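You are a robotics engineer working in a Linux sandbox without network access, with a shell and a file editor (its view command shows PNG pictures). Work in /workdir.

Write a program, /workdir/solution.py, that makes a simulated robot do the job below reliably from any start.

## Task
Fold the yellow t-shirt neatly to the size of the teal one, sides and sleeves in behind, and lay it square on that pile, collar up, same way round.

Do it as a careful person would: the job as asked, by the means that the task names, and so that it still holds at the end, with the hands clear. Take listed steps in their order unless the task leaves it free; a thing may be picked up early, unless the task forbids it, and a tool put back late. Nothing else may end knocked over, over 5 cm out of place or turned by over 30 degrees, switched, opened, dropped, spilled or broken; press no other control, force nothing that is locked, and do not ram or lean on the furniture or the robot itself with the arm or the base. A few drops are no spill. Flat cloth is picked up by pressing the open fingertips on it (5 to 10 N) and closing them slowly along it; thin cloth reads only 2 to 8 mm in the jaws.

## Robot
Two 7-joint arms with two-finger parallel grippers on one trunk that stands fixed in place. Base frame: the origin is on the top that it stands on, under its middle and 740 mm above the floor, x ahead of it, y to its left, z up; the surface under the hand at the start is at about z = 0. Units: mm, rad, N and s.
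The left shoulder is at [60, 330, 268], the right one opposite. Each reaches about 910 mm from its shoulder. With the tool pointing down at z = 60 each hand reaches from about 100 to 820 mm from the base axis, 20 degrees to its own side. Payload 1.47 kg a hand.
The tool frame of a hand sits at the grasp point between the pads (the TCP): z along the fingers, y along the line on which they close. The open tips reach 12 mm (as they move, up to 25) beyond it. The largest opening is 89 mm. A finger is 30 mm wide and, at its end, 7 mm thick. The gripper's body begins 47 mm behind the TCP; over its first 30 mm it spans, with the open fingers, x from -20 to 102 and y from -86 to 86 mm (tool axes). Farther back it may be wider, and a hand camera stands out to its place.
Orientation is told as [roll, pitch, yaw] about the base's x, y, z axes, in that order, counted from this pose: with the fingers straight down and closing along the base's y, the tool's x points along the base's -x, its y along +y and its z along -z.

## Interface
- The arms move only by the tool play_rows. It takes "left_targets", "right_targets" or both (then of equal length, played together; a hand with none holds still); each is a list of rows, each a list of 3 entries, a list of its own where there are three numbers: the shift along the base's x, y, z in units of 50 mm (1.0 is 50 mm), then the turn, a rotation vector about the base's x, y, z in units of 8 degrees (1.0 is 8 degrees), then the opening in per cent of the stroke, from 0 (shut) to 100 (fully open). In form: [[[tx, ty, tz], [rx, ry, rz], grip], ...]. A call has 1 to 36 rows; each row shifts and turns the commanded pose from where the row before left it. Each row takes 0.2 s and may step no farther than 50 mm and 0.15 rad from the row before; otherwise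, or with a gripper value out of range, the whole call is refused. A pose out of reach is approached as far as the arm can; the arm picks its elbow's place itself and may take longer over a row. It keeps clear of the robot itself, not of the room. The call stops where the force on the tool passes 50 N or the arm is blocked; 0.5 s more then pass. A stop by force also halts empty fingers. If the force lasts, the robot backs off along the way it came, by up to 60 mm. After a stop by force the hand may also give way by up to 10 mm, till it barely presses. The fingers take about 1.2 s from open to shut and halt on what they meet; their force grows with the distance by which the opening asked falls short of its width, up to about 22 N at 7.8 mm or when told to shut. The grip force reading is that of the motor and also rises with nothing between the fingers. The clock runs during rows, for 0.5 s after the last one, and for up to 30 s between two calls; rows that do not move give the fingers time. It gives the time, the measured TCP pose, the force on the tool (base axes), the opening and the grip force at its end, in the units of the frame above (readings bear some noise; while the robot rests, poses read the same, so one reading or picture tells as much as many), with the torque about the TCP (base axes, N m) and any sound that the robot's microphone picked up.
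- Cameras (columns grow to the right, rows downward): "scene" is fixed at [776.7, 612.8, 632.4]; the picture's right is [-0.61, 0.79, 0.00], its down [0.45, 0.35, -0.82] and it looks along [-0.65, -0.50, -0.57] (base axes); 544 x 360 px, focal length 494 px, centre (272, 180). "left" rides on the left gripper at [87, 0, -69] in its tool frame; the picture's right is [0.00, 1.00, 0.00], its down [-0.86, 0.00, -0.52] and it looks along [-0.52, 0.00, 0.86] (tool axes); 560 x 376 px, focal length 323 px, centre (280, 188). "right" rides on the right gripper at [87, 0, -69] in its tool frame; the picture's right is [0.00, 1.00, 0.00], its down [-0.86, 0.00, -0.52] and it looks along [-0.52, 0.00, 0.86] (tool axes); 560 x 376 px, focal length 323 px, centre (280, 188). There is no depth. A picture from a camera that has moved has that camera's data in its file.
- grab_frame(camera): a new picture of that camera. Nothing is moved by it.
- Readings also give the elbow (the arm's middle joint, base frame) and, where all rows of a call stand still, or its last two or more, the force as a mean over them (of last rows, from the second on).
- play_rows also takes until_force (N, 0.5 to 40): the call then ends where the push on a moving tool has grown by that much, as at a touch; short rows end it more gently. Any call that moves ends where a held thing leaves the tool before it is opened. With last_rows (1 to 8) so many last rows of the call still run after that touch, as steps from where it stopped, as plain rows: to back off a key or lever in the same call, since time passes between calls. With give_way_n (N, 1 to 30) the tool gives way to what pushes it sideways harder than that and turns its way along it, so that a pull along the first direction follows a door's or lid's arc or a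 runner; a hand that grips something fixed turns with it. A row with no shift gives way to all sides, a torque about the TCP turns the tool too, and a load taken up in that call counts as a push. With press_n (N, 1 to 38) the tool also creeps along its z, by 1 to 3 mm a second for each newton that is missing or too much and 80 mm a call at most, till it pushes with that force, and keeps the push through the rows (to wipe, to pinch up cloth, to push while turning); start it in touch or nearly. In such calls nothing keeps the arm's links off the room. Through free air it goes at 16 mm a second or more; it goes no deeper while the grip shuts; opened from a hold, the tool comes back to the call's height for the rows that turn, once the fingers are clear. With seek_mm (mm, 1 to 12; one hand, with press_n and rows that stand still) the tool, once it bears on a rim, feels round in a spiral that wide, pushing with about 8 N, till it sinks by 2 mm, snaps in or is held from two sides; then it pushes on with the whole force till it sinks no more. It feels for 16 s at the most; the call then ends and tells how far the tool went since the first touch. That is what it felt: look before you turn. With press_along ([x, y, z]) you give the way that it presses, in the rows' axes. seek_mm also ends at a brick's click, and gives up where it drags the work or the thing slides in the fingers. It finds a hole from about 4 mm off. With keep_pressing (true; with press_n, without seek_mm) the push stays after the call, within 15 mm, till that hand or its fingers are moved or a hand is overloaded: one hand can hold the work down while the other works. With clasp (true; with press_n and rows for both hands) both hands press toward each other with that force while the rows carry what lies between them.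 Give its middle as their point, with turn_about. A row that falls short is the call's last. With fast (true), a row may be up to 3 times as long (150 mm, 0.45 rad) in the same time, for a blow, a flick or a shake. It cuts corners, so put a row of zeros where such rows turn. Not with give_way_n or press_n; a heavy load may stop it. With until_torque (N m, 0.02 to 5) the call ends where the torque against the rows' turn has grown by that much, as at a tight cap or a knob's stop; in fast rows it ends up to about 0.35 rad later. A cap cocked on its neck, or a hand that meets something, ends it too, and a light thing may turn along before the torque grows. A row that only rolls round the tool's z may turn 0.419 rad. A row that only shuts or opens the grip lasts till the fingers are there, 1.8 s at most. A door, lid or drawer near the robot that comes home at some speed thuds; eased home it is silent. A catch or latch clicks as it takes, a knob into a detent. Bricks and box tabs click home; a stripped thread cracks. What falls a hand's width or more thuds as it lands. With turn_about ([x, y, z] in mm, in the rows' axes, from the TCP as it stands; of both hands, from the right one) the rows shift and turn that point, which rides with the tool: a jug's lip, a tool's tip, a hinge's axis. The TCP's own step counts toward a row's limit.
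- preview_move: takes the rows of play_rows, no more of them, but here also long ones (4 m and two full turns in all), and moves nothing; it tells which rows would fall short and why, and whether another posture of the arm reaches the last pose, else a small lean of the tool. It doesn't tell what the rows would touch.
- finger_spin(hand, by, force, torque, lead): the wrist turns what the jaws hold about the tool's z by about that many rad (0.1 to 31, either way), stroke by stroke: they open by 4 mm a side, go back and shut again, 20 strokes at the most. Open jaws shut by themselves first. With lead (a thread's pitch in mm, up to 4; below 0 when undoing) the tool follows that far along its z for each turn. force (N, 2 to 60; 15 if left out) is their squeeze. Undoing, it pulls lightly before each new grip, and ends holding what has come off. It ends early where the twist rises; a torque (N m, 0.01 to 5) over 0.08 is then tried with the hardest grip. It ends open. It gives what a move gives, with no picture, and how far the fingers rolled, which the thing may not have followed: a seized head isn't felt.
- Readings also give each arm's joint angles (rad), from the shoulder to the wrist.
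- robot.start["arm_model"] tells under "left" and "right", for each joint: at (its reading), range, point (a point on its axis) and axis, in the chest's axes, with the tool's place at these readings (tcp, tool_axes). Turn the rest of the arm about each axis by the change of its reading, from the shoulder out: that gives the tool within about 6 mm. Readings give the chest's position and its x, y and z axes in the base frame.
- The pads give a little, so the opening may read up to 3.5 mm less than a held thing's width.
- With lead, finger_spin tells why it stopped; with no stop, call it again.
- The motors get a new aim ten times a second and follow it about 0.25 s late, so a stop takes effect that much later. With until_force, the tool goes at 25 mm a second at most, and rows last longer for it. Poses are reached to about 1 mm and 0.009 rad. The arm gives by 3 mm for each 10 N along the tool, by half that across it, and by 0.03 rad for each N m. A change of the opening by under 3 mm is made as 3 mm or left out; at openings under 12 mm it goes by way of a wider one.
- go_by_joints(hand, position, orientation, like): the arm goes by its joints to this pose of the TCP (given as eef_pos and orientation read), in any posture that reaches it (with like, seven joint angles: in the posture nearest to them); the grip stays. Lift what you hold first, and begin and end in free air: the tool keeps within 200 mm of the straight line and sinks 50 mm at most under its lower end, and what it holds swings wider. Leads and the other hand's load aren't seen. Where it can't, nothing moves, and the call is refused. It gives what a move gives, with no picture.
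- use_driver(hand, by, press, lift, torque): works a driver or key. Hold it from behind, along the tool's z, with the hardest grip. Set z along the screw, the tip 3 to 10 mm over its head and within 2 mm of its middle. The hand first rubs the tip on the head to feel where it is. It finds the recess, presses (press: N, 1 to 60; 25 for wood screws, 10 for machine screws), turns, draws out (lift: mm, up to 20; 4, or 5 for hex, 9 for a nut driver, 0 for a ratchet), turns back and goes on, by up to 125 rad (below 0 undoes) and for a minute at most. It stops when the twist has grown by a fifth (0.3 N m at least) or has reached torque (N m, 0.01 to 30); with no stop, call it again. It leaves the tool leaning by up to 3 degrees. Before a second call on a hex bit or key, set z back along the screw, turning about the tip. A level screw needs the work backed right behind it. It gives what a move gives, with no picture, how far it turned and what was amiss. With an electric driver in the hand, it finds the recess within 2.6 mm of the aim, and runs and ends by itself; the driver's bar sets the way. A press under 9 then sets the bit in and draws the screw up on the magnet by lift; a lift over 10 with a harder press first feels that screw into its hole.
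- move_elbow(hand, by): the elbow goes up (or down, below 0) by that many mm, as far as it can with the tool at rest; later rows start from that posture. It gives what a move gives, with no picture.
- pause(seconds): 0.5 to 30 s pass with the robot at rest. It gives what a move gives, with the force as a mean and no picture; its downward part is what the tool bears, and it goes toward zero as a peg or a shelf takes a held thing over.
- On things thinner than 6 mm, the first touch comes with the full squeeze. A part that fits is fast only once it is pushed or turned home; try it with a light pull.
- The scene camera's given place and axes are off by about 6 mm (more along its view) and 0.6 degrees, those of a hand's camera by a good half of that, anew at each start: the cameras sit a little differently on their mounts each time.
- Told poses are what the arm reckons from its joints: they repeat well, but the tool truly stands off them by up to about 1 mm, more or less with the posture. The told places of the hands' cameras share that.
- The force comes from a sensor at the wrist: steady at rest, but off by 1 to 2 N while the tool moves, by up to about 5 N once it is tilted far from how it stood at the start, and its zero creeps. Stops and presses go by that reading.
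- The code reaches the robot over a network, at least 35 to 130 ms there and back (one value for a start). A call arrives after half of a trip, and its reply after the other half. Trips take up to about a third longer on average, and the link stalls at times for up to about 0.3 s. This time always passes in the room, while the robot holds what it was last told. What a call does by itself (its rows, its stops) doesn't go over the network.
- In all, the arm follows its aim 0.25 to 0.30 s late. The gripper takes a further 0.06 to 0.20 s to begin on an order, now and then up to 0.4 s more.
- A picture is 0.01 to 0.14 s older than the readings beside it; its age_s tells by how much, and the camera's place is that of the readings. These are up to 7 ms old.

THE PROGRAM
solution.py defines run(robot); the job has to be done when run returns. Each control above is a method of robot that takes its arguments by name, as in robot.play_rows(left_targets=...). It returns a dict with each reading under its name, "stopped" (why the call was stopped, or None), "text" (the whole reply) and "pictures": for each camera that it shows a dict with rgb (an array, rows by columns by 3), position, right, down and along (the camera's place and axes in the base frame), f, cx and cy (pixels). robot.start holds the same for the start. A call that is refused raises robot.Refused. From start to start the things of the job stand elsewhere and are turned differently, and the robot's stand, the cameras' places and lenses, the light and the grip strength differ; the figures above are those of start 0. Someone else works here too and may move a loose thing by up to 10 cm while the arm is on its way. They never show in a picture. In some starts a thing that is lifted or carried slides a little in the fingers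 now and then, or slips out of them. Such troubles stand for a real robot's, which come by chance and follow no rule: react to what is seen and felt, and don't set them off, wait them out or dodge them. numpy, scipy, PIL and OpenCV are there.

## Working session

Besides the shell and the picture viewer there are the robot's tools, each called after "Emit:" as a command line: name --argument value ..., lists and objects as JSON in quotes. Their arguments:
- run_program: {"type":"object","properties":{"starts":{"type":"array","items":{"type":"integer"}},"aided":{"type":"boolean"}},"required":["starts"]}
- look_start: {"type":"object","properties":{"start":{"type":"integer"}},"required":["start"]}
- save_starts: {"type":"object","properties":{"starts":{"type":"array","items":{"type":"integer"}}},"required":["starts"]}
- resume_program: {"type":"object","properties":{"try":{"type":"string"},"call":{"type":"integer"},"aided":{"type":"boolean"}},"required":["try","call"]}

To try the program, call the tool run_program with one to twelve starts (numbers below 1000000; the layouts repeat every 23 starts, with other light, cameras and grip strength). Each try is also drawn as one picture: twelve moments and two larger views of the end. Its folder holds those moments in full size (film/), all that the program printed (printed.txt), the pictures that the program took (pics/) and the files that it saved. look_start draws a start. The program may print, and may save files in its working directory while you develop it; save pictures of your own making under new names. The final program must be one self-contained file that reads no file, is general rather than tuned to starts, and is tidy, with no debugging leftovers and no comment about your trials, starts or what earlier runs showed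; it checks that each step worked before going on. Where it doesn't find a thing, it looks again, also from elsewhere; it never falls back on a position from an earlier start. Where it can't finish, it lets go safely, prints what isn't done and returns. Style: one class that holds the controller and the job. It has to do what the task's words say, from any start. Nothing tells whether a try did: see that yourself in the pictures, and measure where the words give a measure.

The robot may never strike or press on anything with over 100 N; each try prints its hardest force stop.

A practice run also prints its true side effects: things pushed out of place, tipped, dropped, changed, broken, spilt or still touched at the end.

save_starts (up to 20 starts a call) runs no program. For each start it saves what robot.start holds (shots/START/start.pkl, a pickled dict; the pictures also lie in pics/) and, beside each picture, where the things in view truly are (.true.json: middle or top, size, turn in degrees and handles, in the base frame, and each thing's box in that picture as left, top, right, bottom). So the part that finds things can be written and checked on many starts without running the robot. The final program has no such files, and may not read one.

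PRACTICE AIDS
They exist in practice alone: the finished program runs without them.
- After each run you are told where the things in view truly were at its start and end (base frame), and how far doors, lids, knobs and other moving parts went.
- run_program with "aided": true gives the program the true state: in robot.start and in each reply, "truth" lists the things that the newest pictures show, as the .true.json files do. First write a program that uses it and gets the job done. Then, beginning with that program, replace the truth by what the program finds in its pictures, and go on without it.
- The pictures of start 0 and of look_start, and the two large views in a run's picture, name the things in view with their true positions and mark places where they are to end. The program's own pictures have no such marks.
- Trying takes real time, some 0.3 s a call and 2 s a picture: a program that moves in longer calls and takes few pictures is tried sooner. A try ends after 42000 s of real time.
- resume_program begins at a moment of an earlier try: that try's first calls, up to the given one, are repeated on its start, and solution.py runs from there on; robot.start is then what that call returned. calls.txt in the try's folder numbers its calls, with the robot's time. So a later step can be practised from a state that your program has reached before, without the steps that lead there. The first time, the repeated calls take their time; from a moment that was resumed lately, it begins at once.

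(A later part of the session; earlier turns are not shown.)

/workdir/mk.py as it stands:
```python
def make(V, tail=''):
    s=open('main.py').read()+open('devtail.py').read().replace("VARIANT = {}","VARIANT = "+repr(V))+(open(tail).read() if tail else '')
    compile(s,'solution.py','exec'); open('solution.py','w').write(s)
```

```bash
cd /workdir && sed -n 520,1040p main.py
```

```text
        for spot, lean in ((340 + 200j, 31), (310 + 560j, 35), (570 + 200j, 40)):
            spots = {"left": spot, "right": spot.conjugate()}
            self.fly({h: Pose(at, 480.0, self.bearing(h, at), np.radians(lean) * unit(at - self.base[h]), STROKE)
                      for h, at in spots.items()})
            pictures += [self.picture(h) for h in HANDS]
        self.edges = []
        self.find_edges(pictures, [self.interpret([p]) for p in pictures])
        view = self.interpret(pictures)
        if view.rim is None:
            raise Hitch("the shirt is not to be seen")
        self.spot, teal = view.rim.mean(), outline(view.teal & (self.on_table(GRID) > 0))
        return self.spot if teal is None or self.stacked else teal.mean()

    def find_edges(self, pictures, views):
        """The table's edges are the long straight lines where the brightness falls away from the robot."""
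        places, falls = [], []
        for (rgb, valid), view in zip(pictures, views):
            light = cv2.GaussianBlur(cv2.medianBlur(np.log(rgb[::2, ::2, 0]), 5), (0, 0), 1)
            fall = -(np.gradient(light, axis=0) + 1j * np.gradient(light, axis=1))
            bare = morph(valid, cv2.MORPH_ERODE, 36) & ~morph(view.cloth | view.teal, cv2.MORPH_DILATE, 70)
            keep = bare[::2, ::2] & (np.abs(fall) > 0.02)
            places.append(GRID[::2, ::2][keep])
            falls.append(unit(fall[keep]) * np.minimum(np.abs(fall[keep]) / 0.05, 1))
        places, falls = np.concatenate(places), np.concatenate(falls)

        def strongest(normal):
            distance, vote = along(places, normal), along(falls, normal)
            keep = (np.abs(vote) > 0.96 * np.abs(falls)) & (distance > 250) & (self.on_table(places) > -20)
            votes = np.convolve(np.bincount((distance[keep] / 4).astype(int), vote[keep], 400), np.ones(3), "same")
            return votes.max(), normal, 4.0 * votes.argmax() + 2

        lines = [strongest(np.exp(1j * angle)) for angle in np.radians(np.arange(-120, 121))]
        _, normal, distance = max(lines, key=lambda line: line[0])
        self.edges.append((normal, distance))
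        for side in (1j, -1j, -1):
            votes, side_normal, side_distance = strongest(normal * side)
            if votes > 150:
                self.edges.append((side_normal, side_distance))

    def top_shirt(self, at):
        """Frame, size and outline of the top shirt of the pile, or None; its middle is at 0, its collar towards -v."""
        hand = self.nearer_hand(at)
        for back in (40, 100, -20):
            self.fly({hand: self.lookout(hand, at, 330.0, back)})
            view = self.interpret([self.picture(hand, PILE_TOP + (12 if self.stacked else -4))])
            plain = view.cloth & ~view.ink if self.stacked else view.teal & (self.on_table(GRID) > -20)
            rim = outline(morph(plain, cv2.MORPH_CLOSE, 12))
            if rim is None:
                continue
            hull = cv2.convexHull(xy(rim).astype(np.float32))
            top, at = paint(hull[:, 0] @ [1, 1j]), rim.mean()
            printed = GRID[morph(top, cv2.MORPH_ERODE, 24) & ~plain & ~(view.cloth & ~view.ink)]
            middle, size, angle = cv2.minAreaRect(hull)
            if (morph(top, cv2.MORPH_DILATE, 12) & ~view.seen).any() or min(size) < 150 or not len(printed):
                continue
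            middle, turn = complex(*middle), np.exp(1j * np.radians(angle))
            quarter = max(range(4), key=lambda k: ((printed.mean() - middle) / (turn * 1j ** k)).imag)
            size = complex(*(size[::-1] if quarter % 2 else size))
            return Top(Frame(middle, turn * 1j ** quarter), size, rim, printed)
        return None

    def measure_pile(self, at):
        """Measure the pile near a place; False if it does not show whole there."""
        top = self.top_shirt(at)
        if top is None or self.pile and not self.stacked and abs(top.size + PILE_RIM - self.size) > 16:
            return False
        if self.pile is None:
            self.home, self.size = top.frame, top.size + PILE_RIM
        self.pile = top.frame.advanced(*self.seat) if self.stacked else top.frame
        return True

    def find_pile(self):
        """Measure the pile where it should be, or else wherever it is; False if the shirt covers part of it."""
        if self.pile and self.measure_pile(self.pile.origin):
            return True
        at = self.survey()
        if self.measure_pile(at):
            return True
        if self.pile is None or self.stacked:
            raise Hitch("the pile cannot be measured")
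        if self.off_pile(at) > 0:
            self.pile = self.pile._replace(origin=at)
        return False

    def track_pile(self):
        """Find the pile; if someone else has moved it, its place has moved with it."""
        before = self.pile
        if self.find_pile():
            if before and not self.touched and self.pile.off(before) > 15:
                self.home = Frame(self.home.origin + self.pile.origin - before.origin,
                                  self.home.turn * self.pile.turn / before.turn)
            self.touched = False

    def recognise(self, ends):
        """Score and frame of the pattern's best fit: to all the cloth, or to what lies behind the ends let go."""
        view = self.view
        if ends:
            line = unit(ends[1] - ends[0])
            line *= np.sign(across(GRID[view.cloth].mean() - ends[0], line))
        inner = GRID[paint(500 + PATTERN)][::37] - 500
        inner = inner[np.abs(inner.real) < 150]
        rim = view.rim[self.on_table(view.rim) > 6]
        best, landmarks = (-np.inf, None), corners(trace(PATTERN, 4.0), least=1.1)
        for (place, out, _), (corner, bisector, _) in itertools.product(corners(view.rim), landmarks):
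            frame, agree = register(rim, PATTERN, Frame(place - out / bisector * corner, out / bisector))
            spots = frame.world(inner)
            missing = (self.on_table(spots) > 6) & ~view.cloth[cells(spots)]
            score = agree.sum() - missing.sum()
            if ends:
                agree, missing = agree[across(rim - ends[0], line) > 25], missing[across(spots - ends[0], line) > 50]
                score = max(score, agree.sum() - missing.sum())
            if 4.0 * score > best[0]:
                best = (4.0 * score, frame)
        return best

    # ------------------------------------------------------------------ room and reach

    def on_table(self, z):
        return np.min([distance - along(z, normal) for normal, distance in self.edges] or [np.abs(z) * 0 + 999], axis=0)

    def off_pile(self, z):
        w = self.pile.local(z)
        x, y = np.abs(w.real) - self.size.real / 2, np.abs(w.imag) - self.size.imag / 2
        return np.hypot(np.maximum(x, 0), np.maximum(y, 0)) + np.minimum(np.maximum(x, y), 0) - 8

    def off_feet(self, z):
        return np.min([np.abs(z - 10) - 55] + [np.abs(z - base) - 65 for base in self.base.values()], axis=0)

    def clear(self, z):
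        return np.minimum(self.off_pile(z), self.off_feet(z))

    def brushing(self, frame, half):
        """How far cloth would reach into the pile if it covered a symmetric polygon."""
        rim = trace(np.r_[half, -half[::-1].conj()], 50.0)
        points = np.r_[rim, (rim[::4] + rim.mean()) / 2]
        return short(np.min([self.off_pile(frame.world(w)) for w in points], axis=0), 10)

    def reach(self, hand, z, far=740.0):
        radius = np.abs(z - self.base[hand])
        return np.min([radius - 205, far - radius, np.abs(z) - 130, np.abs(z - self.base[OTHER[hand]]) - 230,
                       np.real(z) - np.minimum(110, 180 - 1.2 * SIDE[hand] * np.imag(z))], axis=0)

    def pinchable(self, hand, z):
        return np.min([self.reach(hand, z), self.on_table(z) - 22, self.clear(z) - 18], axis=0)

    def apart(self, left, right):
        """By how much the arms clear each other with their hands at these places."""
        a, b = self.base["left"], self.base["right"]
        gap = np.minimum(off_segment(left, b, right), off_segment(right, a, left))
        crossed = (across(b - a, left - a) * across(right - a, left - a) < 0) & \
                  (across(a - b, right - b) * across(left - b, right - b) < 0)
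        return np.where(crossed, -gap, gap) - 125

    def by_both(self, left, right):
        return np.min([self.pinchable("left", left), self.pinchable("right", right), self.apart(left, right)], axis=0)

    def by_either(self, *places):
        return np.max([np.min([self.pinchable(h, z) for z in places], axis=0) for h in HANDS], axis=0)

    def by_pair(self, *stages):
        """Margin of the better way to give two hands the pairs of places, one pair after the other."""
        return np.maximum(np.min([self.by_both(a, b) for a, b in stages], axis=0),
                          np.min([self.by_both(b, a) for a, b in stages], axis=0))

    @staticmethod
    def placements(step=15, side=450):
        """Frames all over the table before the robot, turned every way."""
        x, y, angle = combinations(np.arange(60, 750, step), np.arange(-side, side + 1, step), np.arange(0, 360, 10))
        return Frame(x + 1j * y, np.exp(1j * np.radians(angle)))

    # ------------------------------------------------------------------ handling cloth

    def yaws(self, hand, path, closings, slack):
        """Yaws along a path that close the jaws along the given lines, or within slack of them, the best first."""
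        bearings = np.array([self.bearing(hand, pose.at) for pose in path])
        chain = [np.angle(1j * closings[0])]
        for closing in closings[1:]:
            chain.append(nearest(np.angle(1j * closing), chain[-1], np.pi))
        twists = sorted((np.array(chain) + k * np.pi - bearings for k in range(-2, 3)), key=lambda t: np.abs(t).max())
        limit = 3.0 - min(slack, 1) / 2
        return [bearings + np.r_[t[0], np.clip(t[1:], -limit, limit)]
                for t in twists if abs(t[0]) < 3.0 and np.abs(t).max() < 3.0 + slack]

    def hands_clear(self, left, right):
        """Whether the arms, the grippers and their cameras keep off each other in two poses."""
        parts, radii = np.array([0, 80, 40j, -40j]), np.array([52, 30, 26, 26])
        a, b = (pose.at + np.exp(1j * pose.yaw) * parts for pose in (left, right))
        return (np.abs(a[:, None] - b) > radii[:, None] + radii + 8).all() and self.apart(left.at, right.at) > -50

    @staticmethod
    def jaw(grasp):
        """Where the fingers meet when they have pinched up the cloth."""
        return grasp.edge - grasp.out * (grasp.depth - FINGER)

    def footing(self, grasp):
        """The height of what the fingers press on for a grasp, or None if they would hit the pile's edge."""
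        inner, outer = (self.off_pile(grasp.edge + grasp.out * (reach - grasp.depth + np.array([15j, -15j])))
                        for reach in (-FINGER / 2, grasp.gap + 1.5 * FINGER))
        return PILE_TOP if inner.max() < -14 else 0.0 if min(inner.min(), outer.min()) > 2 else None

    def plan_take(self, grasps, carry, closings, slack=0.0, tilt=0.0):
        """The flight to some grasps and the carry that is to follow, with yaws that the arms can run, or None."""
        level, *others = {self.footing(grasp) for grasp in grasps.values()}
        if level is None or others:
            return None
        paths, yaws = {}, []
        for hand, (edge, out, depth, gap) in grasps.items():
            at = edge + out * (gap / 2 + FINGER / 2 - depth)
            paths[hand] = [Pose(at, level, lean=-out * tilt if tilt else None, gap=gap)] + carry.get(hand, [])
            yaws.append(self.yaws(hand, paths[hand], [out] + closings.get(hand, []), slack))
        for choice in itertools.product(*yaws):
            turned = {h: [p._replace(yaw=y) for p, y in zip(paths[h], chain)] for h, chain in zip(grasps, choice)}
            if len(grasps) == 2 and not all(self.hands_clear(*poses) for poses in zip(*turned.values())):
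                continue
            flight = self.approach({h: path[0]._replace(height=level + HOVER) for h, path in turned.items()}, turned)
            if flight:
                shut = {h: [p._replace(gap=0.0) for p in path[1:]] for h, path in turned.items()}
                return Plan(grasps, level, flight, shut)
        return None

    def take(self, plan, thickness, trust):
        """Fly to the grasps, correct them from close by, by no more than trust, and pinch; gives the corrections."""
        grasps, level, flight, _ = plan
        self.touched |= self.off_pile(self.view.rim).min() < 150
        self.move(flight)
        errors = {h: self.sight(h, grasps[h].edge, level + thickness / 2) for h in grasps}
        errors = {h: unit(error) * min(abs(error), trust) for h, error in errors.items()}
        above = {h: flight[h][-1]._replace(at=flight[h][-1].at + errors[h]) for h in grasps}
        self.move({h: [above[h]._replace(height=level + thickness + rest) for rest in (25, 12, 4, 0)] for h in grasps})
        self.pinch(grasps)
        return errors

    def sight(self, hand, spot, level):
        """From close by, how far the edge of the cloth lies from where the map has it."""
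        close = self.interpret([self.picture(hand, level)])
        top, left = cells(spot)
        maps = [np.pad((2 * view.cloth - 1.0) * view.seen, size)[top:top + 2 * size + 1, left:left + 2 * size + 1]
                for view, size in ((close, 38), (self.view, 25))]
        match = cv2.matchTemplate(*(m.astype(np.float32) for m in maps), cv2.TM_CCORR)
        area = cv2.matchTemplate(*(np.abs(m).astype(np.float32) for m in maps), cv2.TM_CCORR)
        shifts = CELL * (np.arange(-13, 14)[:, None] + 1j * np.arange(-13, 14))
        match = match / np.maximum(area, 500) - 0.002 * np.abs(shifts)
        if match.max() < 0.55:
            raise Hitch("the shirt is not where it was")
        return shifts.flat[match.argmax()]

    def press(self, hands, force):
        """Lower the fingertips until they bear on what is under them."""
        for _ in range(6):
            self.play({h: [row(self.gap[h])] * 4 for h in hands}, press_n=force)
            if min(self.state[h + "_contact_force"][2] for h in hands) > force / 2:
                return
        raise Hitch("the fingers found nothing to press on")

    def pinch(self, grasps):
        """Press the open tips on the table and sweep the outer finger up to the inner one."""
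        for _ in range(3):
            self.press(grasps, self.PINCH_PRESS)
            rows, count = {}, int(max(self.gap[h] for h in grasps) / 8) + 1
            for hand, grasp in grasps.items():
                gaps = np.linspace(self.gap[hand], 0, count + 1)
                sweep = max(gaps[0] - FINGER, 0) / 2 / count
                rises = np.diff(np.interp(gaps, *TIP_BY_GAP)) - sweep * short(along(self.pose(hand).lean, grasp.out))
                rows[hand] = [row(gap, np.r_[xy(-grasp.out * sweep), rise]) for gap, rise in zip(gaps[1:], rises)]
< truncated lines 265-275 >
...ht no cloth")

    def release(self, tabs):
        """Open the jaws and stroke each pinched-up tab flat, the way and length given."""
        self.holding -= set(tabs)
        self.move({h: [Pose(lean=self.pose(h).lean, gap=30.0)] for h in tabs}, dwell=1)
        self.move({h: [self.raised(h, self.pose(h).height + rise, tab) for rise in (3, HOVER)]
                   for h, tab in tabs.items()}, step=30.0)

    def let_go(self):
        """Lay down whatever still hangs from a hand, open the jaws and raise the hands."""
        held = [h for h in self.holding if self.state[h + "_gripper_width"] > 0.7 and self.pose(h).height > 70]
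        self.holding = set(held[:1])
        free = [h for h in HANDS if h not in self.holding]
        with contextlib.suppress(Hitch):
            self.move({h: [Pose(lean=self.pose(h).lean, gap=45.0)] for h in free}, dwell=2)
            for hand in held[:1]:
                self.move({OTHER[hand]: self.flight(OTHER[hand], self.rest(OTHER[hand]))})
                self.draw_out(hand)
        self.holding = set()
        with contextlib.suppress(Hitch):
            self.move({h: [Pose(lean=self.pose(h).lean, gap=45.0)] for h in HANDS}, dwell=2)
            self.park()

    # ------------------------------------------------------------------ spreading

    def tip_grasp(self, tip):
        inner = GRID[self.view.cloth & (np.abs(GRID - tip) < 45)].mean()
        return Grasp(tip, unit(tip - inner), *self.CORNER_GRASP)

    def tips(self):
        """Grasps at the tips of the cloth, those that stand out most first."""
        middle = GRID[self.view.cloth].mean()
        found = sorted(corners(self.view.rim, least=0.4), key=lambda c: -abs(c[0] - middle) - 30 * c[2])
        return [self.tip_grasp(place) for place, _, _ in found]

    def lanes(self, hand):
        """The best few strips of table along which a hand can draw out the shirt, each as start and end."""
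        lanes = self.placements()
        lanes = lanes.pick(self.pinchable(hand, lanes.world(270)) > -30)
        start, end = lanes.world(-270), lanes.world(270)
        cost = 2 * short(self.reach(hand, start, 700), 20) + 2 * short(self.reach(hand, lanes.origin), 20)
        cost += 2 * pinch_cost(self.pinchable(hand, end)) + 0.02 * np.abs(lanes.origin - 400)
        for length in (300, 400, 500):
            tail = lanes.world(270 - length)
            cost += pinch_cost(self.by_pair((end, tail)) if length > 450 else self.by_either(tail))
            cost += 0.5 * (short(self.on_table(tail), 110) + short(self.clear(tail), 100))
        cost += 0.5 * (short(self.on_table(start), 60) + short(self.clear(lanes.world(110)), 60))
        cost += 2 * self.brushing(Frame(end, -1j * lanes.turn), np.array([30, 95 - 300j, 95 - 560j]))
        return [(start[k], end[k]) for k in best_few(cost, lanes, 4)]

    def draw_out(self, hand, grasp=None):
        """Let the shirt hang from one hand and draw it out on the table; False if the arm cannot."""
        now = self.pose(hand)
        at = self.jaw(grasp) if grasp else now.at
        for start, end in self.lanes(hand):
            lift = at + 0.3 * (self.spot - at) if self.reach(hand, at + 0.3 * (self.spot - at)) > 0 else at
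            path = [Pose(at, 200.0 if grasp else max(now.height, 200.0)), Pose(lift, 520.0)]
            path += self.swing(hand, lift, start, (590.0, 590.0))
            path += [Pose(start, 590.0), Pose(start, 520.0), Pose(end + 0.15 * (start - end), 70.0), Pose(end, 10.0)]
            if grasp:
                closings = [grasp.out * unit((p.at - self.base[hand]) / (at - self.base[hand])) for p in path]
                plan = self.plan_take({hand: grasp}, {hand: path}, {hand: closings}, slack=9.0)
                if plan is None:
                    continue
                self.take(plan, 20.0, 8.0)
                path = plan.carry[hand]
            else:
                twist = np.clip(now.yaw - self.bearing(hand, at), -2.5, 2.5)
                path = [p._replace(yaw=self.bearing(hand, p.at) + twist) for p in path]
                if not self.feasible({hand: path}):
                    continue
            self.move({hand: path[:5]}, dwell=2)
            self.move({hand: path[5:]})
            self.ends, self.spot = [end], end + 0.45 * (start - end)
            self.release({hand: 20 * unit(end - start)})
            return True
        return False

    def open_out(self, wanted):
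        """Draw the shirt out by the first of the wanted grasps, or else of its tips, that a hand can get."""
        options = [(grasp, hand) for grasp in wanted + self.tips()
                   for hand in sorted(HANDS, key=lambda h: -self.pinchable(h, grasp.edge))]
        options.sort(key=lambda o: short(self.pinchable(o[1], o[0].edge), -10) // 15)
        if not any(self.plan_take({h: grasp}, {}, {}) and self.draw_out(h, grasp) for grasp, h in options[:12]):
            raise Hitch("no tip of the shirt is in reach")

    def triangle_cost(self, lay):
        """How badly a shirt laid out by a hem corner and a sleeve would lie for the next grasp."""
        cost = 0
        for side in (1, -1):
            tip, end = lay.world(side * 110 - 285j), lay.world(-side * 235)
            cost += pinch_cost(self.by_pair((tip, end))) + short(self.on_table(tip), 45)
            cost += 0.5 * short(self.clear(lay.world(side * 190 - 150j)), 10)
        return cost

    def hem_cost(self, lay):
        """How badly a shirt laid out by its sleeves would lie for taking its hem."""
        hems = lay.world(160 - 325j), lay.world(-160 - 325j)
        body = [lay.world(w) for w in (-160j, 160 - 160j, -160 - 160j, -325j)]
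        return 2 * pinch_cost(self.by_pair(hems) - 10) + sum(0.5 * short(self.clear(z), 10) for z in body)

    def abreast_cost(self, left, right, slack=0.0):
        """How badly two hands would stand close beside each other, with their cameras turned outwards."""
        yaw = np.angle((left - right) / 1j)
        twists = (np.pi / 2 + SIDE[h] * (yaw - self.bearing(h, z)) for h, z in zip(HANDS, (left, right)))
        return sum(200 * short(2.8 + slack - twist) for twist in twists) + 2 * short(self.apart(left, right), 5)

    def folding_cost(self, shirt):
        """How badly a flat shirt would lie for folding."""
        rim = [shirt.world(w) for w in trace(PATTERN, 60.0)]
        cost = sum(0.5 * short(self.clear(z), 8) + 0.15 * short(self.on_table(z), 8) for z in rim)
        for side in (1, -1):
            stages = [[shirt.world(flank(w, side)) for w in pair]
                      for pair in ((215 + 120j, 145 + 403j), (-10 + 120j, 50 + 403j))]
            cost += 1.5 * pinch_cost(self.by_pair(*stages))
        line = shirt.turn * np.sign(shirt.turn.imag + 1e-6)
        for v, slack, margin in ((HEM.imag - 15, 0.0, self.pinchable), (230, 0.0, self.reach), (45, 0.2, self.reach)):
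            left, right = (shirt.world(1j * v) + SIDE[h] * 74 * line for h in HANDS)
            cost += self.abreast_cost(left, right, slack)
            cost += sum(2 * short(margin(h, z), 12) for h, z in zip(HANDS, (left, right)))
        cost += sum(60 * (shirt.off(frame) < 40) for frame in self.unfit)
        return cost + 40 * short(1.5 - np.abs(np.angle(-shirt.turn / self.home.turn)))

    def plan_lay(self, grasps, span, drape, cost_of, sides=(1, -1)):
        """The best few ways to lay down the shirt when it hangs from two grasps.

        A lay's frame has the held ends at -span/2 and span/2 and the cloth at negative v; the left
        hand is at side * span/2.
        """
        plans, everywhere, length = [], self.placements(), -drape[-1].imag
        now = [self.jaw(grasps[h]) for h in HANDS]
        for side in sides:
            left, right = (everywhere.world(s * span / 2) for s in (side, -side))
            keep = np.nonzero(self.by_both(left, right) > -45)[0]
            lay, left, right = everywhere.pick(keep), left[keep], right[keep]
            cost = 3 * pinch_cost(self.by_both(left, right)) + cost_of(lay)
            cost += 0.02 * np.abs(lay.world(-0.5j * length) - 400)
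            cost += 3 * self.brushing(lay, drape) + 0.4 * self.brushing(lay, drape[-2:] - 60j)
            left, right = (z - 1j * lay.turn * (length + 20) for z in (left, right))
            cost += 2 * (short(self.reach("left", left, 790)) + short(self.reach("right", right, 790)))
            cost += sum(short(self.apart(*self.between(now, (left, right), share)), 50) for share in (0.35, 0.7, 1))
            cost += 4 * np.abs(np.angle((left - right) / (now[0] - now[1]))) + short(self.by_both(*now), 5)
            plans += [Lay(cost[k], grasps, lay.pick(k), side, span, drape) for k in best_few(cost, lay, 3)]
        return sorted(plans, key=lambda plan: plan.cost)

    @staticmethod
    def between(start, end, share):
        """A pair of places part of the way from one pair to another."""
        middle = (sum(start) + (sum(end) - sum(start)) * share) / 2
        a, b = (start[0] - start[1]) / 1j, (end[0] - end[1]) / 1j
        span, angle = (part(a) + (part(b) - part(a)) * share for part in (np.abs, np.angle))
        half = span * 0.5j * np.exp(1j * angle)
        return middle + half, middle - half

    def lay_out(self, lay, spare=0.0):
        """Lift the shirt by two places, pull the spare length out of it and lay it down; False if the arms cannot."""
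        _, grasps, frame, side, span, drape, _ = lay
        way, line, length = 1j * frame.turn, side * frame.turn, -drape[-1].imag
        ends = frame.origin + line * (span - spare) / 2 * np.array([1, -1])
        for run_up in np.arange(length + 90, length - 40, -10):
            if min(self.reach(h, end - way * run_up, 780) for h, end in zip(HANDS, ends)) > 15 and \
                    (run_up < length + 20 or not self.brushing(frame, drape[-2:] + 1j * (length - run_up))):
                break
        now, paths, closings = [self.jaw(grasps[h]) for h in HANDS], {}, {}
        lifts = [(self.between(now, ends - way * run_up, share), (length + 85) * rise)
                 for share, rise in ((0, 0.3), (0.12, 0.9), (0.55, 1), (1, 1))]
        for k, hand in enumerate(HANDS):
            touch = ends[k] - way * (run_up - 10)
            paths[hand] = [Pose(pair[k], height) for pair, height in lifts]
            paths[hand] += [Pose(touch, length - 20), Pose(touch + way * (length - 90), 70.0),
                            Pose(ends[k] - way * 25, 22.0), Pose(ends[k], 7.0)]
            closings[hand] = [1j * (pair[0] - pair[1]) for pair, _ in lifts] + [way] * 2 + [way + SIDE[hand] * line] * 2
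        plan = self.plan_take(grasps, paths, closings, slack=1.5)
        if plan is None:
            return False
        self.take(plan, 11.0, 8.0)
        paths = plan.carry
        if spare:
            self.move({h: path[:4] for h, path in paths.items()})
            self.move({h: [Pose(paths[h][3].at + SIDE[h] * line * spare * 0.8)] for h in HANDS}, until_force=2.5)
            gain = (abs(self.pose("left").at - self.pose("right").at) - (span - spare) - 8) / 2
            paths = {h: [p._replace(at=p.at + SIDE[h] * line * gain) for p in path[4:]] for h, path in paths.items()}
        self.move(paths)
        self.ends, self.spot = [self.pose(h).at for h in HANDS], frame.world(-0.5j * length)
        self.release({h: way * 30 for h in HANDS})
        return True

    def pairings(self, pair):
        """The ways to give two grasps to the two hands that look possible."""
        ways = [dict(zip(HANDS, pair[::order])) for order in (1, -1)]
        return [grasps for grasps in ways if self.by_both(*(g.edge for g in grasps.values())) > -50]

    def lay_by_tips(self, pairs, drape, cost_of):
        """Lay the shirt out taut by whichever of some pairs of grasps suits the arms best."""
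        lays = [lay for a, b in pairs for grasps in self.pairings((a, b))
                for lay in self.plan_lay(grasps, abs(a.edge - b.edge) - 30, drape, cost_of)]
        return any(self.lay_out(lay, 40.0) for lay in sorted(lays, key=lambda lay: lay.cost + 0.2 * lay.span)[:6])

    def end_grasp(self, end, out):
        """A grasp at the tip of the cloth that lies furthest out near where a hand let go."""
        near = self.view.rim[np.abs(self.view.rim - end) < 75]
        return self.tip_grasp(near[np.argmax(along(near, out))]) if len(near) else None

    def landmark(self, frame, corner, ends):
        """A grasp at a corner of the pattern, if that corner shows or was let go last."""
        expected = frame.world(corner)
        for end in ends:
            if abs(end - expected) < (95 if corner.imag > ARMPIT.imag else 140):
                return self.end_grasp(end, unit(end - np.mean(ends)) + 0.6 * unit(expected - frame.world(230j)))
        for place, out, _ in sorted(corners(self.view.rim), key=lambda c: abs(c[0] - expected)):
            if abs(place - expected) < (32 if corner.imag > ARMPIT.imag else 55) and self.on_table(place) > 8:
                return Grasp(place, out, *self.CORNER_GRASP)
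        return None

    def neighbours(self, ends):
        """Pairs of grasps: the tip that hung lowest between two ends, with either of those ends."""
        rim = self.view.rim
        apex = self.tip_grasp(rim[np.argmax(np.abs(across(rim - ends[0], unit(ends[1] - ends[0]))))])
        grasps = [self.end_grasp(end, unit(end - np.mean(ends)) + 0.6 * unit(end - apex.edge)) for end in ends]
        return [(apex, grasp) for grasp in grasps if grasp and abs(grasp.edge - apex.edge) > 230]

    def front_shows(self, frame):
        w = frame.local(GRID[self.view.ink])
        return ((np.abs(w.real) < 90) & (np.abs(w.imag - 170) < 75)).sum() * CELL ** 2 > 250

    def lay_by_hem(self, hems, frame, front_up):
        """Lay the shirt out by its hem corners: face down for folding, or so that the hands can swap corners."""
        span, lays = 2 * (HEM.real - 0.7 * (self.CORNER_GRASP[0] - FINGER)) + 4, []
        for grasps in self.pairings(hems):
            down = np.sign(along(grasps["left"].edge - grasps["right"].edge, frame.turn)) * (-1 if front_up else 1)
            flat = self.plan_lay(grasps, span, HEM_DRAPE,
                                 lambda lay: self.folding_cost(lay.advanced(1j * HEM_DRAPE[-1].imag, 0.0)))
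            lays += [lay for lay in flat if lay.side == down]
            if min(lay.cost for lay in lays) > flat[0].cost + 50:
                for side in (1, -1):
                    swaps = self.plan_lay(grasps, span, HEM_DRAPE, lambda lay: self.swap_cost(lay, side), [side])
                    extra = flat[0].cost + 10 + 120 * self.swaps
                    lays += [lay._replace(cost=lay.cost + extra, swap=True) for lay in swaps]
        for lay in sorted(lays, key=lambda lay: lay.cost)[:6]:
            if self.lay_out(lay):
                self.swaps += lay.swap
                return True
        return False

    def swap_cost(self, lay, side):
        """How badly a shirt laid out by its hem would lie for each hand to take the other corner."""
```

```bash
cd /workdir && sed -n 1040,1535p main.py
```

```text
        """How badly a shirt laid out by its hem would lie for each hand to take the other corner."""
        body = [lay.world(u - 1j * v) for u in (-150, 0, 150) for v in (100, 250)]
        return 3 * short(self.by_both(lay.world(-side * 160), lay.world(side * 160)), 25) + \
            sum(0.2 * short(self.clear(z), 10) + 0.1 * short(self.on_table(z), 10) for z in body)

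    def lay_by_length(self, end):
        """Take a drawn-out shirt by its two ends, or draw it out again by its tail if it is short."""
        rim = self.view.rim
        tail = rim[np.argmax(np.abs(rim - end))]
        head = rim[np.argmax(np.abs(rim - tail) - np.abs(rim - end) / 2)]
        pair = self.tip_grasp(tail), self.tip_grasp(head)
        self.draws += 1
        if abs(head - tail) > 490 - 25 * self.draws and self.lay_by_tips([pair], DIAGONAL_DRAPE, self.triangle_cost):
            self.draws = self.lays = self.swaps = 0
        else:
            self.open_out([pair[0]])

    def spread(self):
        """Take the shirt one step nearer to lying flat and face down; True if it does and can be folded there."""
        ends, self.ends = self.ends, []
        if len(ends) == 1:
            return self.lay_by_length(ends[0])
        score, frame = self.recognise(ends)
        known = score > 330
        hems, sleeves = ([known and self.landmark(frame, flank(w, s), ends) for s in (1, -1)] for w in (HEM, SLEEVE))
        front_up = known and self.front_shows(frame)
        misfit, self.frame = self.match(frame, []) if known else (np.inf, None)
        if misfit < 20 + 3 * (self.lays + self.restarts) and not front_up and self.foldable():
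            return True
        self.lays += 1
        if self.lays > 6 or not (all(hems) and self.lays != 4 and self.lay_by_hem(hems, frame, front_up) or
                                 all(sleeves) and self.lay_by_tips([sleeves], SLEEVE_DRAPE, self.hem_cost) or
                                 all(hems) and self.lay_by_hem(hems, frame, front_up) or
                                 ends and self.lay_by_tips(self.neighbours(ends), SIDE_DRAPE, self.hem_cost)):
            self.restarts += bool(ends)
            self.lays = self.swaps = 0
            self.open_out([g for g in hems + sleeves if g] + self.tips()[self.restarts % 3:])
        return False

    # ------------------------------------------------------------------ folding

    def plan_flip(self, moves, level, arc):
        """A plan to carry each grasp over in an arc so that its edge lands on a goal, or None."""
        def margin(hands):
            return min(self.pinchable(h, z) for h, (grasp, goal) in zip(hands, moves) for z in (grasp.edge, goal))

        for hands in sorted(itertools.permutations(HANDS, len(moves)), key=lambda hands: -margin(hands)):
            grasps, paths = {}, {}
            for hand, (grasp, goal) in sorted(zip(hands, moves)):
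                start = self.jaw(grasp)
                end = goal - unit(goal - start) * (grasp.depth - FINGER)
                grasps[hand] = grasp
                paths[hand] = [Pose(start + (end - start) * share, level + arc * abs(end - start) * rise)
                               for share, rise in FOLDING_STROKE]
            if len(moves) == 2 and min(self.apart(a.at, b.at) for a, b in zip(*paths.values())) < -15 or \
                    max(abs(self.jaw(grasp) - self.base[h]) for h, grasp in grasps.items()) > 770:
                continue
            plan = self.plan_take(grasps, paths, {h: [grasps[h].out] * 6 for h in hands}, slack=0.25)
            if plan:
                return plan
        return None

    def flip(self, plan, thickness):
        if plan is None:
            raise Hitch("the fold is out of reach")
        errors = self.take(plan, thickness, 12.0)
        self.move({h: [p._replace(at=p.at + errors[h]) for p in path] for h, path in plan.carry.items()}, step=30.0)
        self.release({h: -grasp.out * (grasp.depth + 12) for h, grasp in plan.grasps.items()})

    def outermost(self, side, low, high):
        """The point of the rim furthest out to one side between two levels of the shirt."""
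        w = self.frame.local(self.view.rim)
        w = w[(w.imag > low) & (w.imag < high)]
        if not len(w):
            raise Hitch("the shirt has lost its shape")
        return w[np.argmax(side * w.real)]

    def edge_grasp(self, edge, out, sizes):
        """A grasp at a place on the shirt's rim, deeper after each miss."""
        return Grasp(self.frame.world(edge), out * self.frame.turn, *(size + 5 * self.retry for size in sizes))

    def side_moves(self, side, inset=0.0):
        """Grasps at the sleeve, so far in from its tip, and at the hem, each with the place where it is to land."""
        crease, moves = side * (self.size.real / 2 + self.SIDE_ALLOW), []
        for low, high, deeper, inward in ((105, 135, 8, inset), (HEM.imag - 38, HEM.imag - 30, 0, 0)):
            edge = self.outermost(side, low, high)
            inward = max(inward, 1.5 * short(self.on_table(self.frame.world(edge)), 24))
            edge -= side * min(inward, short(150 - side * edge.real))
            grasp = self.edge_grasp(edge, side, np.add(self.SIDE_GRASP, deeper))
            moves.append((grasp, self.frame.world(2 * crease - edge.conjugate())))
        return moves

    def half_moves(self, places):
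        """Grasps at the hem, at the given places across it, that fold the shirt to the pile's length."""
        w, crease = self.frame.local(self.view.rim), self.size.imag + self.HALF_ALLOW
        edges = [u + 1j * w[np.abs(w.real - u) < 8].imag.max() for u in places]
        return [(self.edge_grasp(edge, 1j, self.HEM_GRASP), self.frame.world(edge.conjugate() + 2j * crease))
                for edge in edges]

    def plan_side(self, side):
        """A plan to fold one side over with both hands, or None."""
        plans = (self.plan_flip(self.side_moves(side, inset), 13.0, self.SIDE_ARC) for inset in (0, 25, 50))
        return next(filter(None, plans), None)

    def foldable(self):
        """Whether both sleeves lie outside the body and two hands can make all the folds where the shirt lies."""
        if min(side * self.outermost(side, 105, 190).real for side in (1, -1)) < 180 - 5 * self.lays or \
                any(self.frame.off(frame) < 15 for frame in self.unfit):
            return False
        half = self.half_moves(np.array([1, -1]) * (self.size.real / 2 - 20))
        if all(self.on_table(grasp.edge) > 12 for side in (1, -1) for grasp, _ in self.side_moves(side)) and \
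                self.plan_side(1) and self.plan_side(-1) and self.plan_flip(half, 13.0, self.SIDE_ARC):
            return True
        self.unfit.append(self.frame)
        return False

    def fold_side(self, side):
        """Fold one side and its sleeve onto the shirt's back: in one go, or else the sleeve first."""
        moves, plan = self.side_moves(side), self.plan_side(side)
        if not plan:
            self.flip(self.plan_flip(moves[:1], 13.0, self.SIDE_ARC), 6.0)
            self.look(self.frame.world(220j))
            self.park()
            plan = self.plan_flip([(self.side_moves(side)[1][0], moves[1][1])], 11.0, self.SIDE_ARC)
        self.flip(plan, 6.0)

    def fold_half(self):
        """Fold the lower half over the upper one."""
        sides = np.array([self.outermost(side, HEM.imag - 45, HEM.imag - 25).real for side in (1, -1)])
        plans = (self.plan_flip(self.half_moves(sides - np.array([inset, -inset])), 20.0, self.HALF_ARC)
                 for inset in (20, 14, 26))
        self.flip(next(filter(None, plans), None), 11.0)
        self.spot = self.frame.world(115j)

    # ------------------------------------------------------------------ sliding the pile

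    def pile_room(self):
        """Map of how far each place is from what the sliding pile must not run into or off."""
        room = np.minimum(self.on_table(GRID) + 30, self.off_feet(GRID))
        for back in self.edges[0][0] * QUARTERS:
            if back.real < -0.3:
                room = np.minimum(room, max(along(base, back) for base in self.base.values()) + 90 - along(GRID, back))
        if not self.stacked:
            cloth = self.view.cloth
            room = np.minimum(room, CELL * (distance_transform_edt(~cloth) - distance_transform_edt(cloth)))
        return room

    def pile_margin(self, room, pile):
        rim = trace(np.array([self.size, -self.size.conjugate(), -self.size, self.size.conjugate()]) / 2, 26.0)
        return np.min([room[cells(pile.world(w))] for w in rim], axis=0)

    def pusher(self, shift, angle):
        """Which way and where two fingertips push the pile for a motion, in its own axes, and how unsure that is."""
        way = 1j ** np.rint(np.angle(shift) / (np.pi / 2))
        depth, width = (np.abs(along(self.size, direction)) / 2 for direction in (way, 1j * way))
        forward = np.maximum(along(shift, way), 1.0)
        slant = across(shift, way) / forward
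        centre = -depth * slant - self.GYRATION ** 2 * angle / forward
        offset = np.clip(centre, 80 - width, width - 80)
        return way, way * (1j * offset - depth), short(26 - np.abs(centre - offset)) + 100 * short(0.37 - np.abs(slant))

    def leg_cost(self, room, start, goal, caution):
        """Cost of moving the pile in one go, for either hand: pressed on from above, or pushed once it is loaded."""
        shift, angle = start.motion_to(goal)
        frames = [start.advanced(shift * share, angle * share) for share in np.linspace(0, 1, 8)]
        margins = np.array([self.pile_margin(room, frame) for frame in frames[1:]])
        cost = 8 + 0.02 * np.abs(shift) + 4 * np.abs(angle)
        cost = cost + np.mean(4 * short(margins, 4) + 0.3 * short(margins, 22), axis=0)
        places = [frame.origin for frame in frames]
        if self.stacked:
            way, contact, doubt = self.pusher(shift, angle)
            places = [frames[0].world(contact - 50 * way)] + [frame.world(contact - 10 * way) for frame in frames]
            cameras = [frame.world(contact - 130 * way) for frame in frames]
            cost = cost + caution * np.minimum(doubt, 150) * (1 + np.abs(shift) / 150)
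            cost += short(np.min([self.off_feet(z) for z in places + cameras], axis=0), 60)
            twists = [[np.angle(-way * frame.turn / (z - self.base[hand])) for z, frame in zip(places[1:], frames)]
                      for hand in HANDS]
            cost = cost + np.minimum(300 * short(2.75 - np.abs(np.unwrap(twists, axis=1)).max(axis=1)), 80)
        reach = np.min([[self.reach(hand, z, 700 if self.stacked else 740) for z in places] for hand in HANDS], axis=1)
        cost = cost + 0.3 * short(reach, 10) + 4 * short(reach, -20)
        for hand, a, b in self.barred:
            cost[HANDS.index(hand)] += 40 * (start.off(a) + goal.off(b) < 130)
        return cost

    def one_leg_from(self, frame):
        """Frames to which the pile can be moved from a frame in one go, or from which it can be moved there."""
        way, length, slant, bend = combinations(QUARTERS, np.geomspace(12, 600, 26), *[np.linspace(-1, 1, 9)] * 2)
        if self.stacked:
            return frame.advanced(way * length * (1 + 0.36j * slant), bend * length / 260)
        return frame.advanced(way * length * np.exp(0.7j * slant), 2.4 * bend)

    def plan_legs(self, room, goal):
        """Cost of the pile's best way of up to three legs to a goal, and the hand and the end of its first leg."""
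        near = goal.advanced(*combinations([0, 16, -16, 16j, -16j], np.linspace(-0.2, 0.2, 5)))
        vias, lasts = (near.joined(self.one_leg_from(frame)) for frame in (self.pile, goal))
        first = self.leg_cost(room, self.pile, vias, 2.0)
        rest, last = (np.minimum(self.leg_cost(room, frames, goal, 0.7).min(axis=0), miss(frames, goal))
                      for frames in (vias, lasts))
        some = best_few(first.min(axis=0) + 0.02 * vias.off(goal), vias, 240, np.clip(vias.off(self.pile) / 2, 20, 90))
        ends = best_few(last + 0.02 * lasts.off(self.pile), lasts, 240, np.clip(lasts.off(goal) / 2, 12, 90))
        middle = self.leg_cost(room, vias.pick(some[:, None]), lasts.pick(ends), 0.7).min(axis=0)
        rest[some] = np.minimum(rest[some], (middle + last[ends]).min(axis=1))
        cost = first + 0.9 * rest + 100 * (rest > 15) * (vias.off(self.pile) < 50)
        hand, via = np.unravel_index(cost.argmin(), cost.shape)
        return cost.min(), HANDS[hand], vias.pick(via)

    def drag_pile(self, hand, frames):
        """Press on the pile and lead it through some frames; False if the arm cannot."""
        outs = frames.origin - self.base[hand]
        far = np.abs(outs).argmax()
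        places = frames.world(-unit(outs[far]) / frames.turn[far] * np.clip(abs(outs[far]) - 690, 0, 35))
        bearings = np.unwrap(self.bearing(hand, places))
        twists = np.unwrap(np.angle(frames.turn)) - bearings
        yaws = bearings + twists - (twists.max() + twists.min()) / 2
        path = [Pose(at, PILE_TOP - 12, yaw, 0j, STROKE) for at, yaw in zip(places, yaws)]
        flight = self.approach({hand: path[0]._replace(height=HOVER + 15)}, {hand: path})
        if flight is None:
            return False
        self.move(flight)
        self.raise_elbow(hand)
        self.move({hand: [Pose(height=PILE_TOP - 8, lean=0j)]}, step=25.0)
        self.press([hand], self.SLIDE_PRESS)
        if self.pose(hand).height < PILE_TOP / 4:
            raise Hitch("the pile is not where it was")
        self.move({hand: [p._replace(height=None) for p in path[1:]]}, step=30.0, dwell=1, press_n=self.SLIDE_PRESS)
        self.pile = frames.pick(np.abs(places - self.pose(hand).at).argmin())
        self.move({hand: [Pose(height=HOVER + 25)]})
        return True

    def push_pile(self, hand, frames, way, contact):
        """Push the pile at its foot through some frames, the way and at the place given; False if the arm cannot."""
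        steps = frames.pick([0, *range(len(frames.origin)), -1])
        places = steps.world(contact - way * np.r_[46, np.full(len(frames.origin), 9), 38])
        bearings, yaws = self.bearing(hand, places), np.unwrap(np.angle(-way * steps.turn))
        yaws += nearest(yaws.mean(), bearings.mean()) - yaws.mean()
        if np.abs(yaws - bearings).max() > 2.97:
            return False
        path = [Pose(at, self.PUSH_HEIGHT, yaw, self.PUSH_LEAN * way * turn, STROKE)
                for at, yaw, turn in zip(places, yaws, steps.turn)]
        path.append(path[-1]._replace(height=HOVER + 35))
        flight = self.approach({hand: path[0]._replace(height=HOVER + 35)}, {hand: path})
        if flight is None:
            return False
        self.move(flight)
        self.move({hand: [path[0]._replace(height=height) for height in (20.0, 4.0)] + path}, step=28.0)
        self.pile = frames.pick(-1)
        return True

    def slide(self, hand, goal):
        """Move the pile to a goal by a steady motion and measure it afresh; False if the arm cannot."""
        shift, angle = self.pile.motion_to(goal)
        shares = np.linspace(0, 1, int(abs(shift) / 55 + abs(angle) / 0.26) + 2)
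        frames, self.touched = self.pile.advanced(shift * shares, angle * shares), True
        self.park()
        if self.stacked:
            done = self.push_pile(hand, frames, *self.pusher(shift, angle)[:2])
        else:
            done = self.drag_pile(hand, frames)
        if done:
            self.find_pile()
        return done

    def move_pile(self, goal, good_enough):
        """Slide the pile towards a goal, looking after each leg, until it lies well enough or gets no nearer."""
        costs, self.barred = [np.inf] * 2, []
        while len(costs) + len(self.barred) < 16 and not good_enough():
            cost, hand, via = self.plan_legs(self.pile_room(), goal)
            if cost + 8 > miss(self.pile, goal) or cost > costs[-2] and not self.stacked:
                break
            if self.slide(hand, via):
                costs.append(cost)
            else:
                self.barred.append((hand, self.pile, via))

    def place_pile(self, cost_of, spare):
        """Slide the pile to where it is of most use, unless it lies nearly as well as that."""
        if cost_of(self.pile) <= spare:
            return
        room, places = self.pile_room(), self.placements(20, 800)
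        places = places.pick(self.pile_margin(room, places) > 14)
        cost = cost_of(places) + 0.5 * short(self.pile_margin(room, places), 30)
        cost += 0.03 * np.abs(places.origin - self.home.origin) + 14 * np.abs(np.angle(places.turn / self.home.turn))
        if cost_of(self.pile) <= cost_of(places.pick(cost.argmin())) + spare:
            return
        direct = cost + self.leg_cost(room, self.pile, places, 2.0).min(axis=0)
        goals = {*best_few(cost, places, 4), *best_few(direct, places, 2)}
        effort, k = min((cost[k] + self.plan_legs(room, places.pick(k))[0], k) for k in goals)
        if effort < cost_of(self.pile) + 25:
            self.move_pile(places.pick(k), lambda: cost_of(self.pile) < cost_of(places.pick(k)) + spare)

    def bring_home(self):
        """Put the pile back where it stood, the way round it stood."""
        self.move_pile(self.home, lambda: miss(self.pile, self.home) < 12)
        if abs(self.pile.origin - self.home.origin) > 32 or abs(self.pile.turn - self.home.turn) > 0.35:
            raise Hitch("the pile is not back in its place")

    def parking_cost(self, pile):
        """How much a pile would be in the way of spreading the shirt."""
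        zone = (np.arange(120, 701, 58)[:, None] + 1j * np.arange(-360, 361, 60)).ravel()
        zone = zone[(self.on_table(zone) > 0) & (np.abs(zone - 250) < 470)]
        return sum(0.2 * short(np.abs(z - pile.origin), 210) for z in zone)

    # ------------------------------------------------------------------ stacking

    def packet_grasps(self):
        """Grasps at the lower corners of the folded shirt, the length that hangs from them and its whole length."""
        frame, (depth, gap) = self.frame, self.PACKET_GRASP
        w = frame.local(self.view.rim)
        sides = np.array([self.outermost(side, 70, 190).real for side in (1, -1)])
        places = sides - (self.PACKET_INSET - 3 * self.retry) * np.array([1, -1])
        edges = [w[np.abs(w.real - u) < 12].imag.max() for u in places]
        inset = min(edges) - depth
        grasps = [Grasp(frame.world(u + 1j * edge), 1j * frame.turn, edge - inset, min(gap - depth + edge - inset, 86))
                  for u, edge in zip(places, edges)]
        crease = w[np.abs(w.real - sides.mean()) < 40].imag.max()
        collar = w.imag.min() if self.on_table(frame.origin) > 0 else crease - self.size.imag
        return grasps, inset + FINGER - collar, crease - collar

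    def landing(self, pile, grasps, hang, length):
        """The way the hands go as they lay the folded shirt on a pile, and where each of them starts and ends."""
        way, line = 1j * pile.turn, (self.jaw(grasps[0]) - self.jaw(grasps[1])) * -pile.turn / self.frame.turn
        ends = [pile.origin + way * (hang - length / 2) + side * line / 2 for side in (1, -1)]
        return way, [end - way * (hang + self.PACKET_DRAG) for end in ends], ends

    def stacking_cost(self, pile):
        """How badly a pile would lie for taking the folded shirt."""
        grasps, hang, length = self.packet_grasps()
        now, swing = [self.jaw(g) for g in grasps], np.angle(-pile.turn / self.frame.turn)
        _, starts, ends = self.landing(pile, grasps, hang, length)
        order = 1 if self.by_both(*now) > self.by_both(*now[::-1]) else -1
        cost = 3 * np.abs(swing) + 100 * short(self.PACKET_SWING - np.abs(swing))
        cost += 0.02 * np.abs(np.mean(starts, axis=0) - np.mean(now))
        for (left, right), far in ((starts[::order], 680), (ends[::order], 690)):
            cost += 2 * (pinch_cost(self.reach("left", left, far)) + pinch_cost(self.reach("right", right, far)))
            cost += self.abreast_cost(left, right)
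        cost += 15 * short(0.5 - np.abs(np.angle(pile.turn / self.home.turn)))
        return cost + sum(3 * short(np.abs(g.edge + 25 * g.out - pile.origin), 170) for g in grasps)

    def plan_stack(self):
        """A plan to lift the folded shirt by two corners and lay it on the pile the other way up, or None."""
        pair, hang, length = self.packet_grasps()
        way, starts, ends = self.landing(self.pile, pair, hang, length)
        out, now = pair[0].out, [self.jaw(g) for g in pair]
        high, low = PILE_TOP + hang, PILE_TOP + self.PACKET_DROP
        order = max((1, -1), key=lambda order: self.by_both(*now[::order]))
        paths, closings, peeled = {}, {}, np.array(now) - out * self.PACKET_PEEL
        middle, line, shares = peeled.mean(), (now[0] - now[1]) / 2, np.array([0.5, 1])
        turns = np.exp(1j * np.angle(way / -out) * shares)
        for hand, k in zip(HANDS, (0, 1)[::order]):
            aloft = middle + (np.mean(starts) - middle) * shares + (1 - 2 * k) * line * turns
            paths[hand] = [Pose(now[k] - out * 12, 60.0), Pose(peeled[k], hang - 10),
                           Pose(aloft[0], high + 25), Pose(aloft[1], high + 25), Pose(starts[k] + way * 8, high - 5),
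                           Pose(ends[k] - way * (30 + self.PACKET_DRAG), low + 50), Pose(ends[k] - way * 8, low + 12),
                           Pose(ends[k], low)]
            closings[hand] = [out, out, out * turns[0]] + [way] * 5
        return self.plan_take(dict(zip(HANDS, pair[::order])), paths, closings, 0.25, self.PACKET_TILT)

    def stack(self):
        """Bring the pile to where both hands reach it, if it is not there, and lay the folded shirt on it."""
        for spare in (25, 5):
            self.place_pile(self.stacking_cost, spare)
            self.park()
            plan = self.plan_stack()
            if plan:
                break
        else:
            raise Hitch("the pile cannot be reached")
        self.take(plan, 22.0, 5.0)
        self.move({h: path[:4] for h, path in plan.carry.items()}, step=35.0, dwell=3)
        self.move({h: path[4:] for h, path in plan.carry.items()}, step=25.0)
        self.stacked, self.seat, self.spot = True, None, self.pile.origin
        self.release({h: 1j * self.pile.turn * (g.depth + 10) * 0.7 for h, g in plan.grasps.items()})

    # ------------------------------------------------------------------ the job

    def shape(self, folds):
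        """Outline of the shirt after the given folds: 1 and -1 for its sides, 0 for its lower half."""
        edge = self.size.real / 2
        folded = np.r_[HALF[:3], edge + 27j, edge + 1j * (self.size.imag if 0 in folds else HEM.imag)]
        right, left = (folded if side in folds else HALF for side in (1, -1))
        return np.r_[right, -left[:0:-1].conj()]

    def match(self, guess, folds):
        """Fit the outline due after the given folds to the shirt; gives the worst misfit and the frame.

        Sleeves that are still to be folded and the very corners of the hem may lie as they like.
        """
        shape, rim = self.shape(folds), self.view.rim
        rim, due = rim[self.on_table(rim) > 6], trace(shape, 4.0)
        middle = guess.world(shape.mean()) + GRID[self.view.cloth].mean() - GRID[paint(guess.world(shape))].mean()

        def counts(frame, z):
            w = frame.local(z)
            sleeve = (np.abs(w.real) > 145) & (np.abs(w.real) < 270) & (np.abs(w.imag - 115) < 115)
            free = sleeve & ~np.isin(np.sign(w.real), folds)
            return z[~free & (np.abs(np.abs(w.real) + 1j * w.imag - HEM) > 25) & (self.on_table(z) > 14)]

        fits = []
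        for turn in guess.turn * np.exp(1j * np.array([0, -0.3, 0.3])):
            frame = register(rim, shape, Frame(middle - turn * shape.mean(), turn), (40, 30, 20, 16, 14, 14))[0]
            pairs = (counts(frame, frame.world(due)), rim), (counts(frame, rim), frame.world(due))
            fits.append((max(cKDTree(xy(b)).query(xy(a))[0].max() for a, b in pairs), frame))
        return min(fits, key=lambda fit: fit[0])

    def flaw(self, top):
        """By how much the shirt on the pile misses the pile's edges or size, or its print the middle."""
        w, half = xy(self.pile.local(top.rim)), xy(self.size) / 2
        low, high = w.min(axis=0) + half, w.max(axis=0) - half
        printed = self.pile.local(top.printed.mean())
        return max(np.abs([low, high, high - low]).max(), abs(printed.real), 30 - printed.imag)

    def finish(self):
        """Check the shirt on the pile and take the pile back to its place; False if the shirt has to be folded anew."""
        if self.seat is None:
            top = self.top_shirt(self.pile.origin)
            self.neat = top is not None and self.flaw(top) < self.FLAW
            if top is None or not self.neat and self.refolds < self.REFOLDS:
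                self.stacked, self.folds, self.refolds = False, [], self.refolds + 1
                return False
            self.seat = top.frame.motion_to(self.pile)
        else:
            self.find_pile()
        self.bring_home()
        return True

    def inspect(self):
        """Look where the pile and the shirt are and which folds the shirt has."""
        self.track_pile()
        if self.spot is None:
            self.survey()
        level = 3.0 + len(self.folds) ** 2 + PILE_TOP * (self.off_pile(self.spot) < 0)
        view = self.look(self.spot, level, 330.0 if 0 in self.folds else 500.0)
        if view.rim is None:
            self.spot = None
            raise Hitch("the shirt is not where it was")
        self.spot = GRID[view.cloth].mean()
        self.park()
        if self.folds:
            fits = [(*self.match(self.frame, folds), folds) for folds in (self.folds, self.folds[:-1])]
            misfit, self.frame, self.folds = min(fits, key=lambda fit: fit[0])
            if misfit > self.MISFIT:
                self.folds = []

    def step(self):
        """Do the next thing that the shirt needs; True once it is on the pile and the pile in its place."""
        if self.stacked:
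            return self.finish()
        self.inspect()
        if not self.folds and self.off_pile(GRID[self.view.cloth]).min() > -25:
            before = self.pile
            self.place_pile(self.parking_cost, 20)
            if self.pile.off(before) > 15:
                self.look(self.spot)
                self.park()
        if not (self.folds or self.spread()):
            self.attempts, self.retry = [], 0
            return False
        self.retry = self.attempts.count(len(self.folds))
        self.attempts.append(len(self.folds))
        if self.retry > 2:
            self.folds, self.unfit = [], self.unfit + [self.frame]
        elif 0 in self.folds:
            self.stack()
        elif len(self.folds) == 2:
            self.folds.append(0)
            self.fold_half()
        else:
            self.folds.append(-self.folds[0] if self.folds else 1)
            self.fold_side(self.folds[-1])
        return False

    def run(self):
        """Work until the job is done, letting go and looking again after each hitch, and tell how it ended."""
        while self.state["time"] < self.PATIENCE:
            try:
                if self.step():
                    self.park()
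                    print("The yellow shirt lies folded on the pile." if self.neat else
                          "Not done: the yellow shirt is on the pile, but not neatly.")
                    return
            except (Hitch, ValueError, self.robot.Refused) as hitch:
                print(f"Trying again: {hitch}.")
                self.let_go()
        with contextlib.suppress(Hitch):
            if self.pile and not self.stacked:
                self.bring_home()
        self.let_go()
        print("Not done: the pile is not back in its place." if self.stacked else
              "Not done: the yellow shirt does not lie folded on the pile.")


def run(robot):
    ShirtFolder(robot).run()
```

```bash
cd /workdir && python3 -c "import mk; mk.make({341:{'FORCE':1}})" && grep -n "^VARIANT" solution.py
```

```text
1537:VARIANT = {341: {'FORCE': 1}}
```

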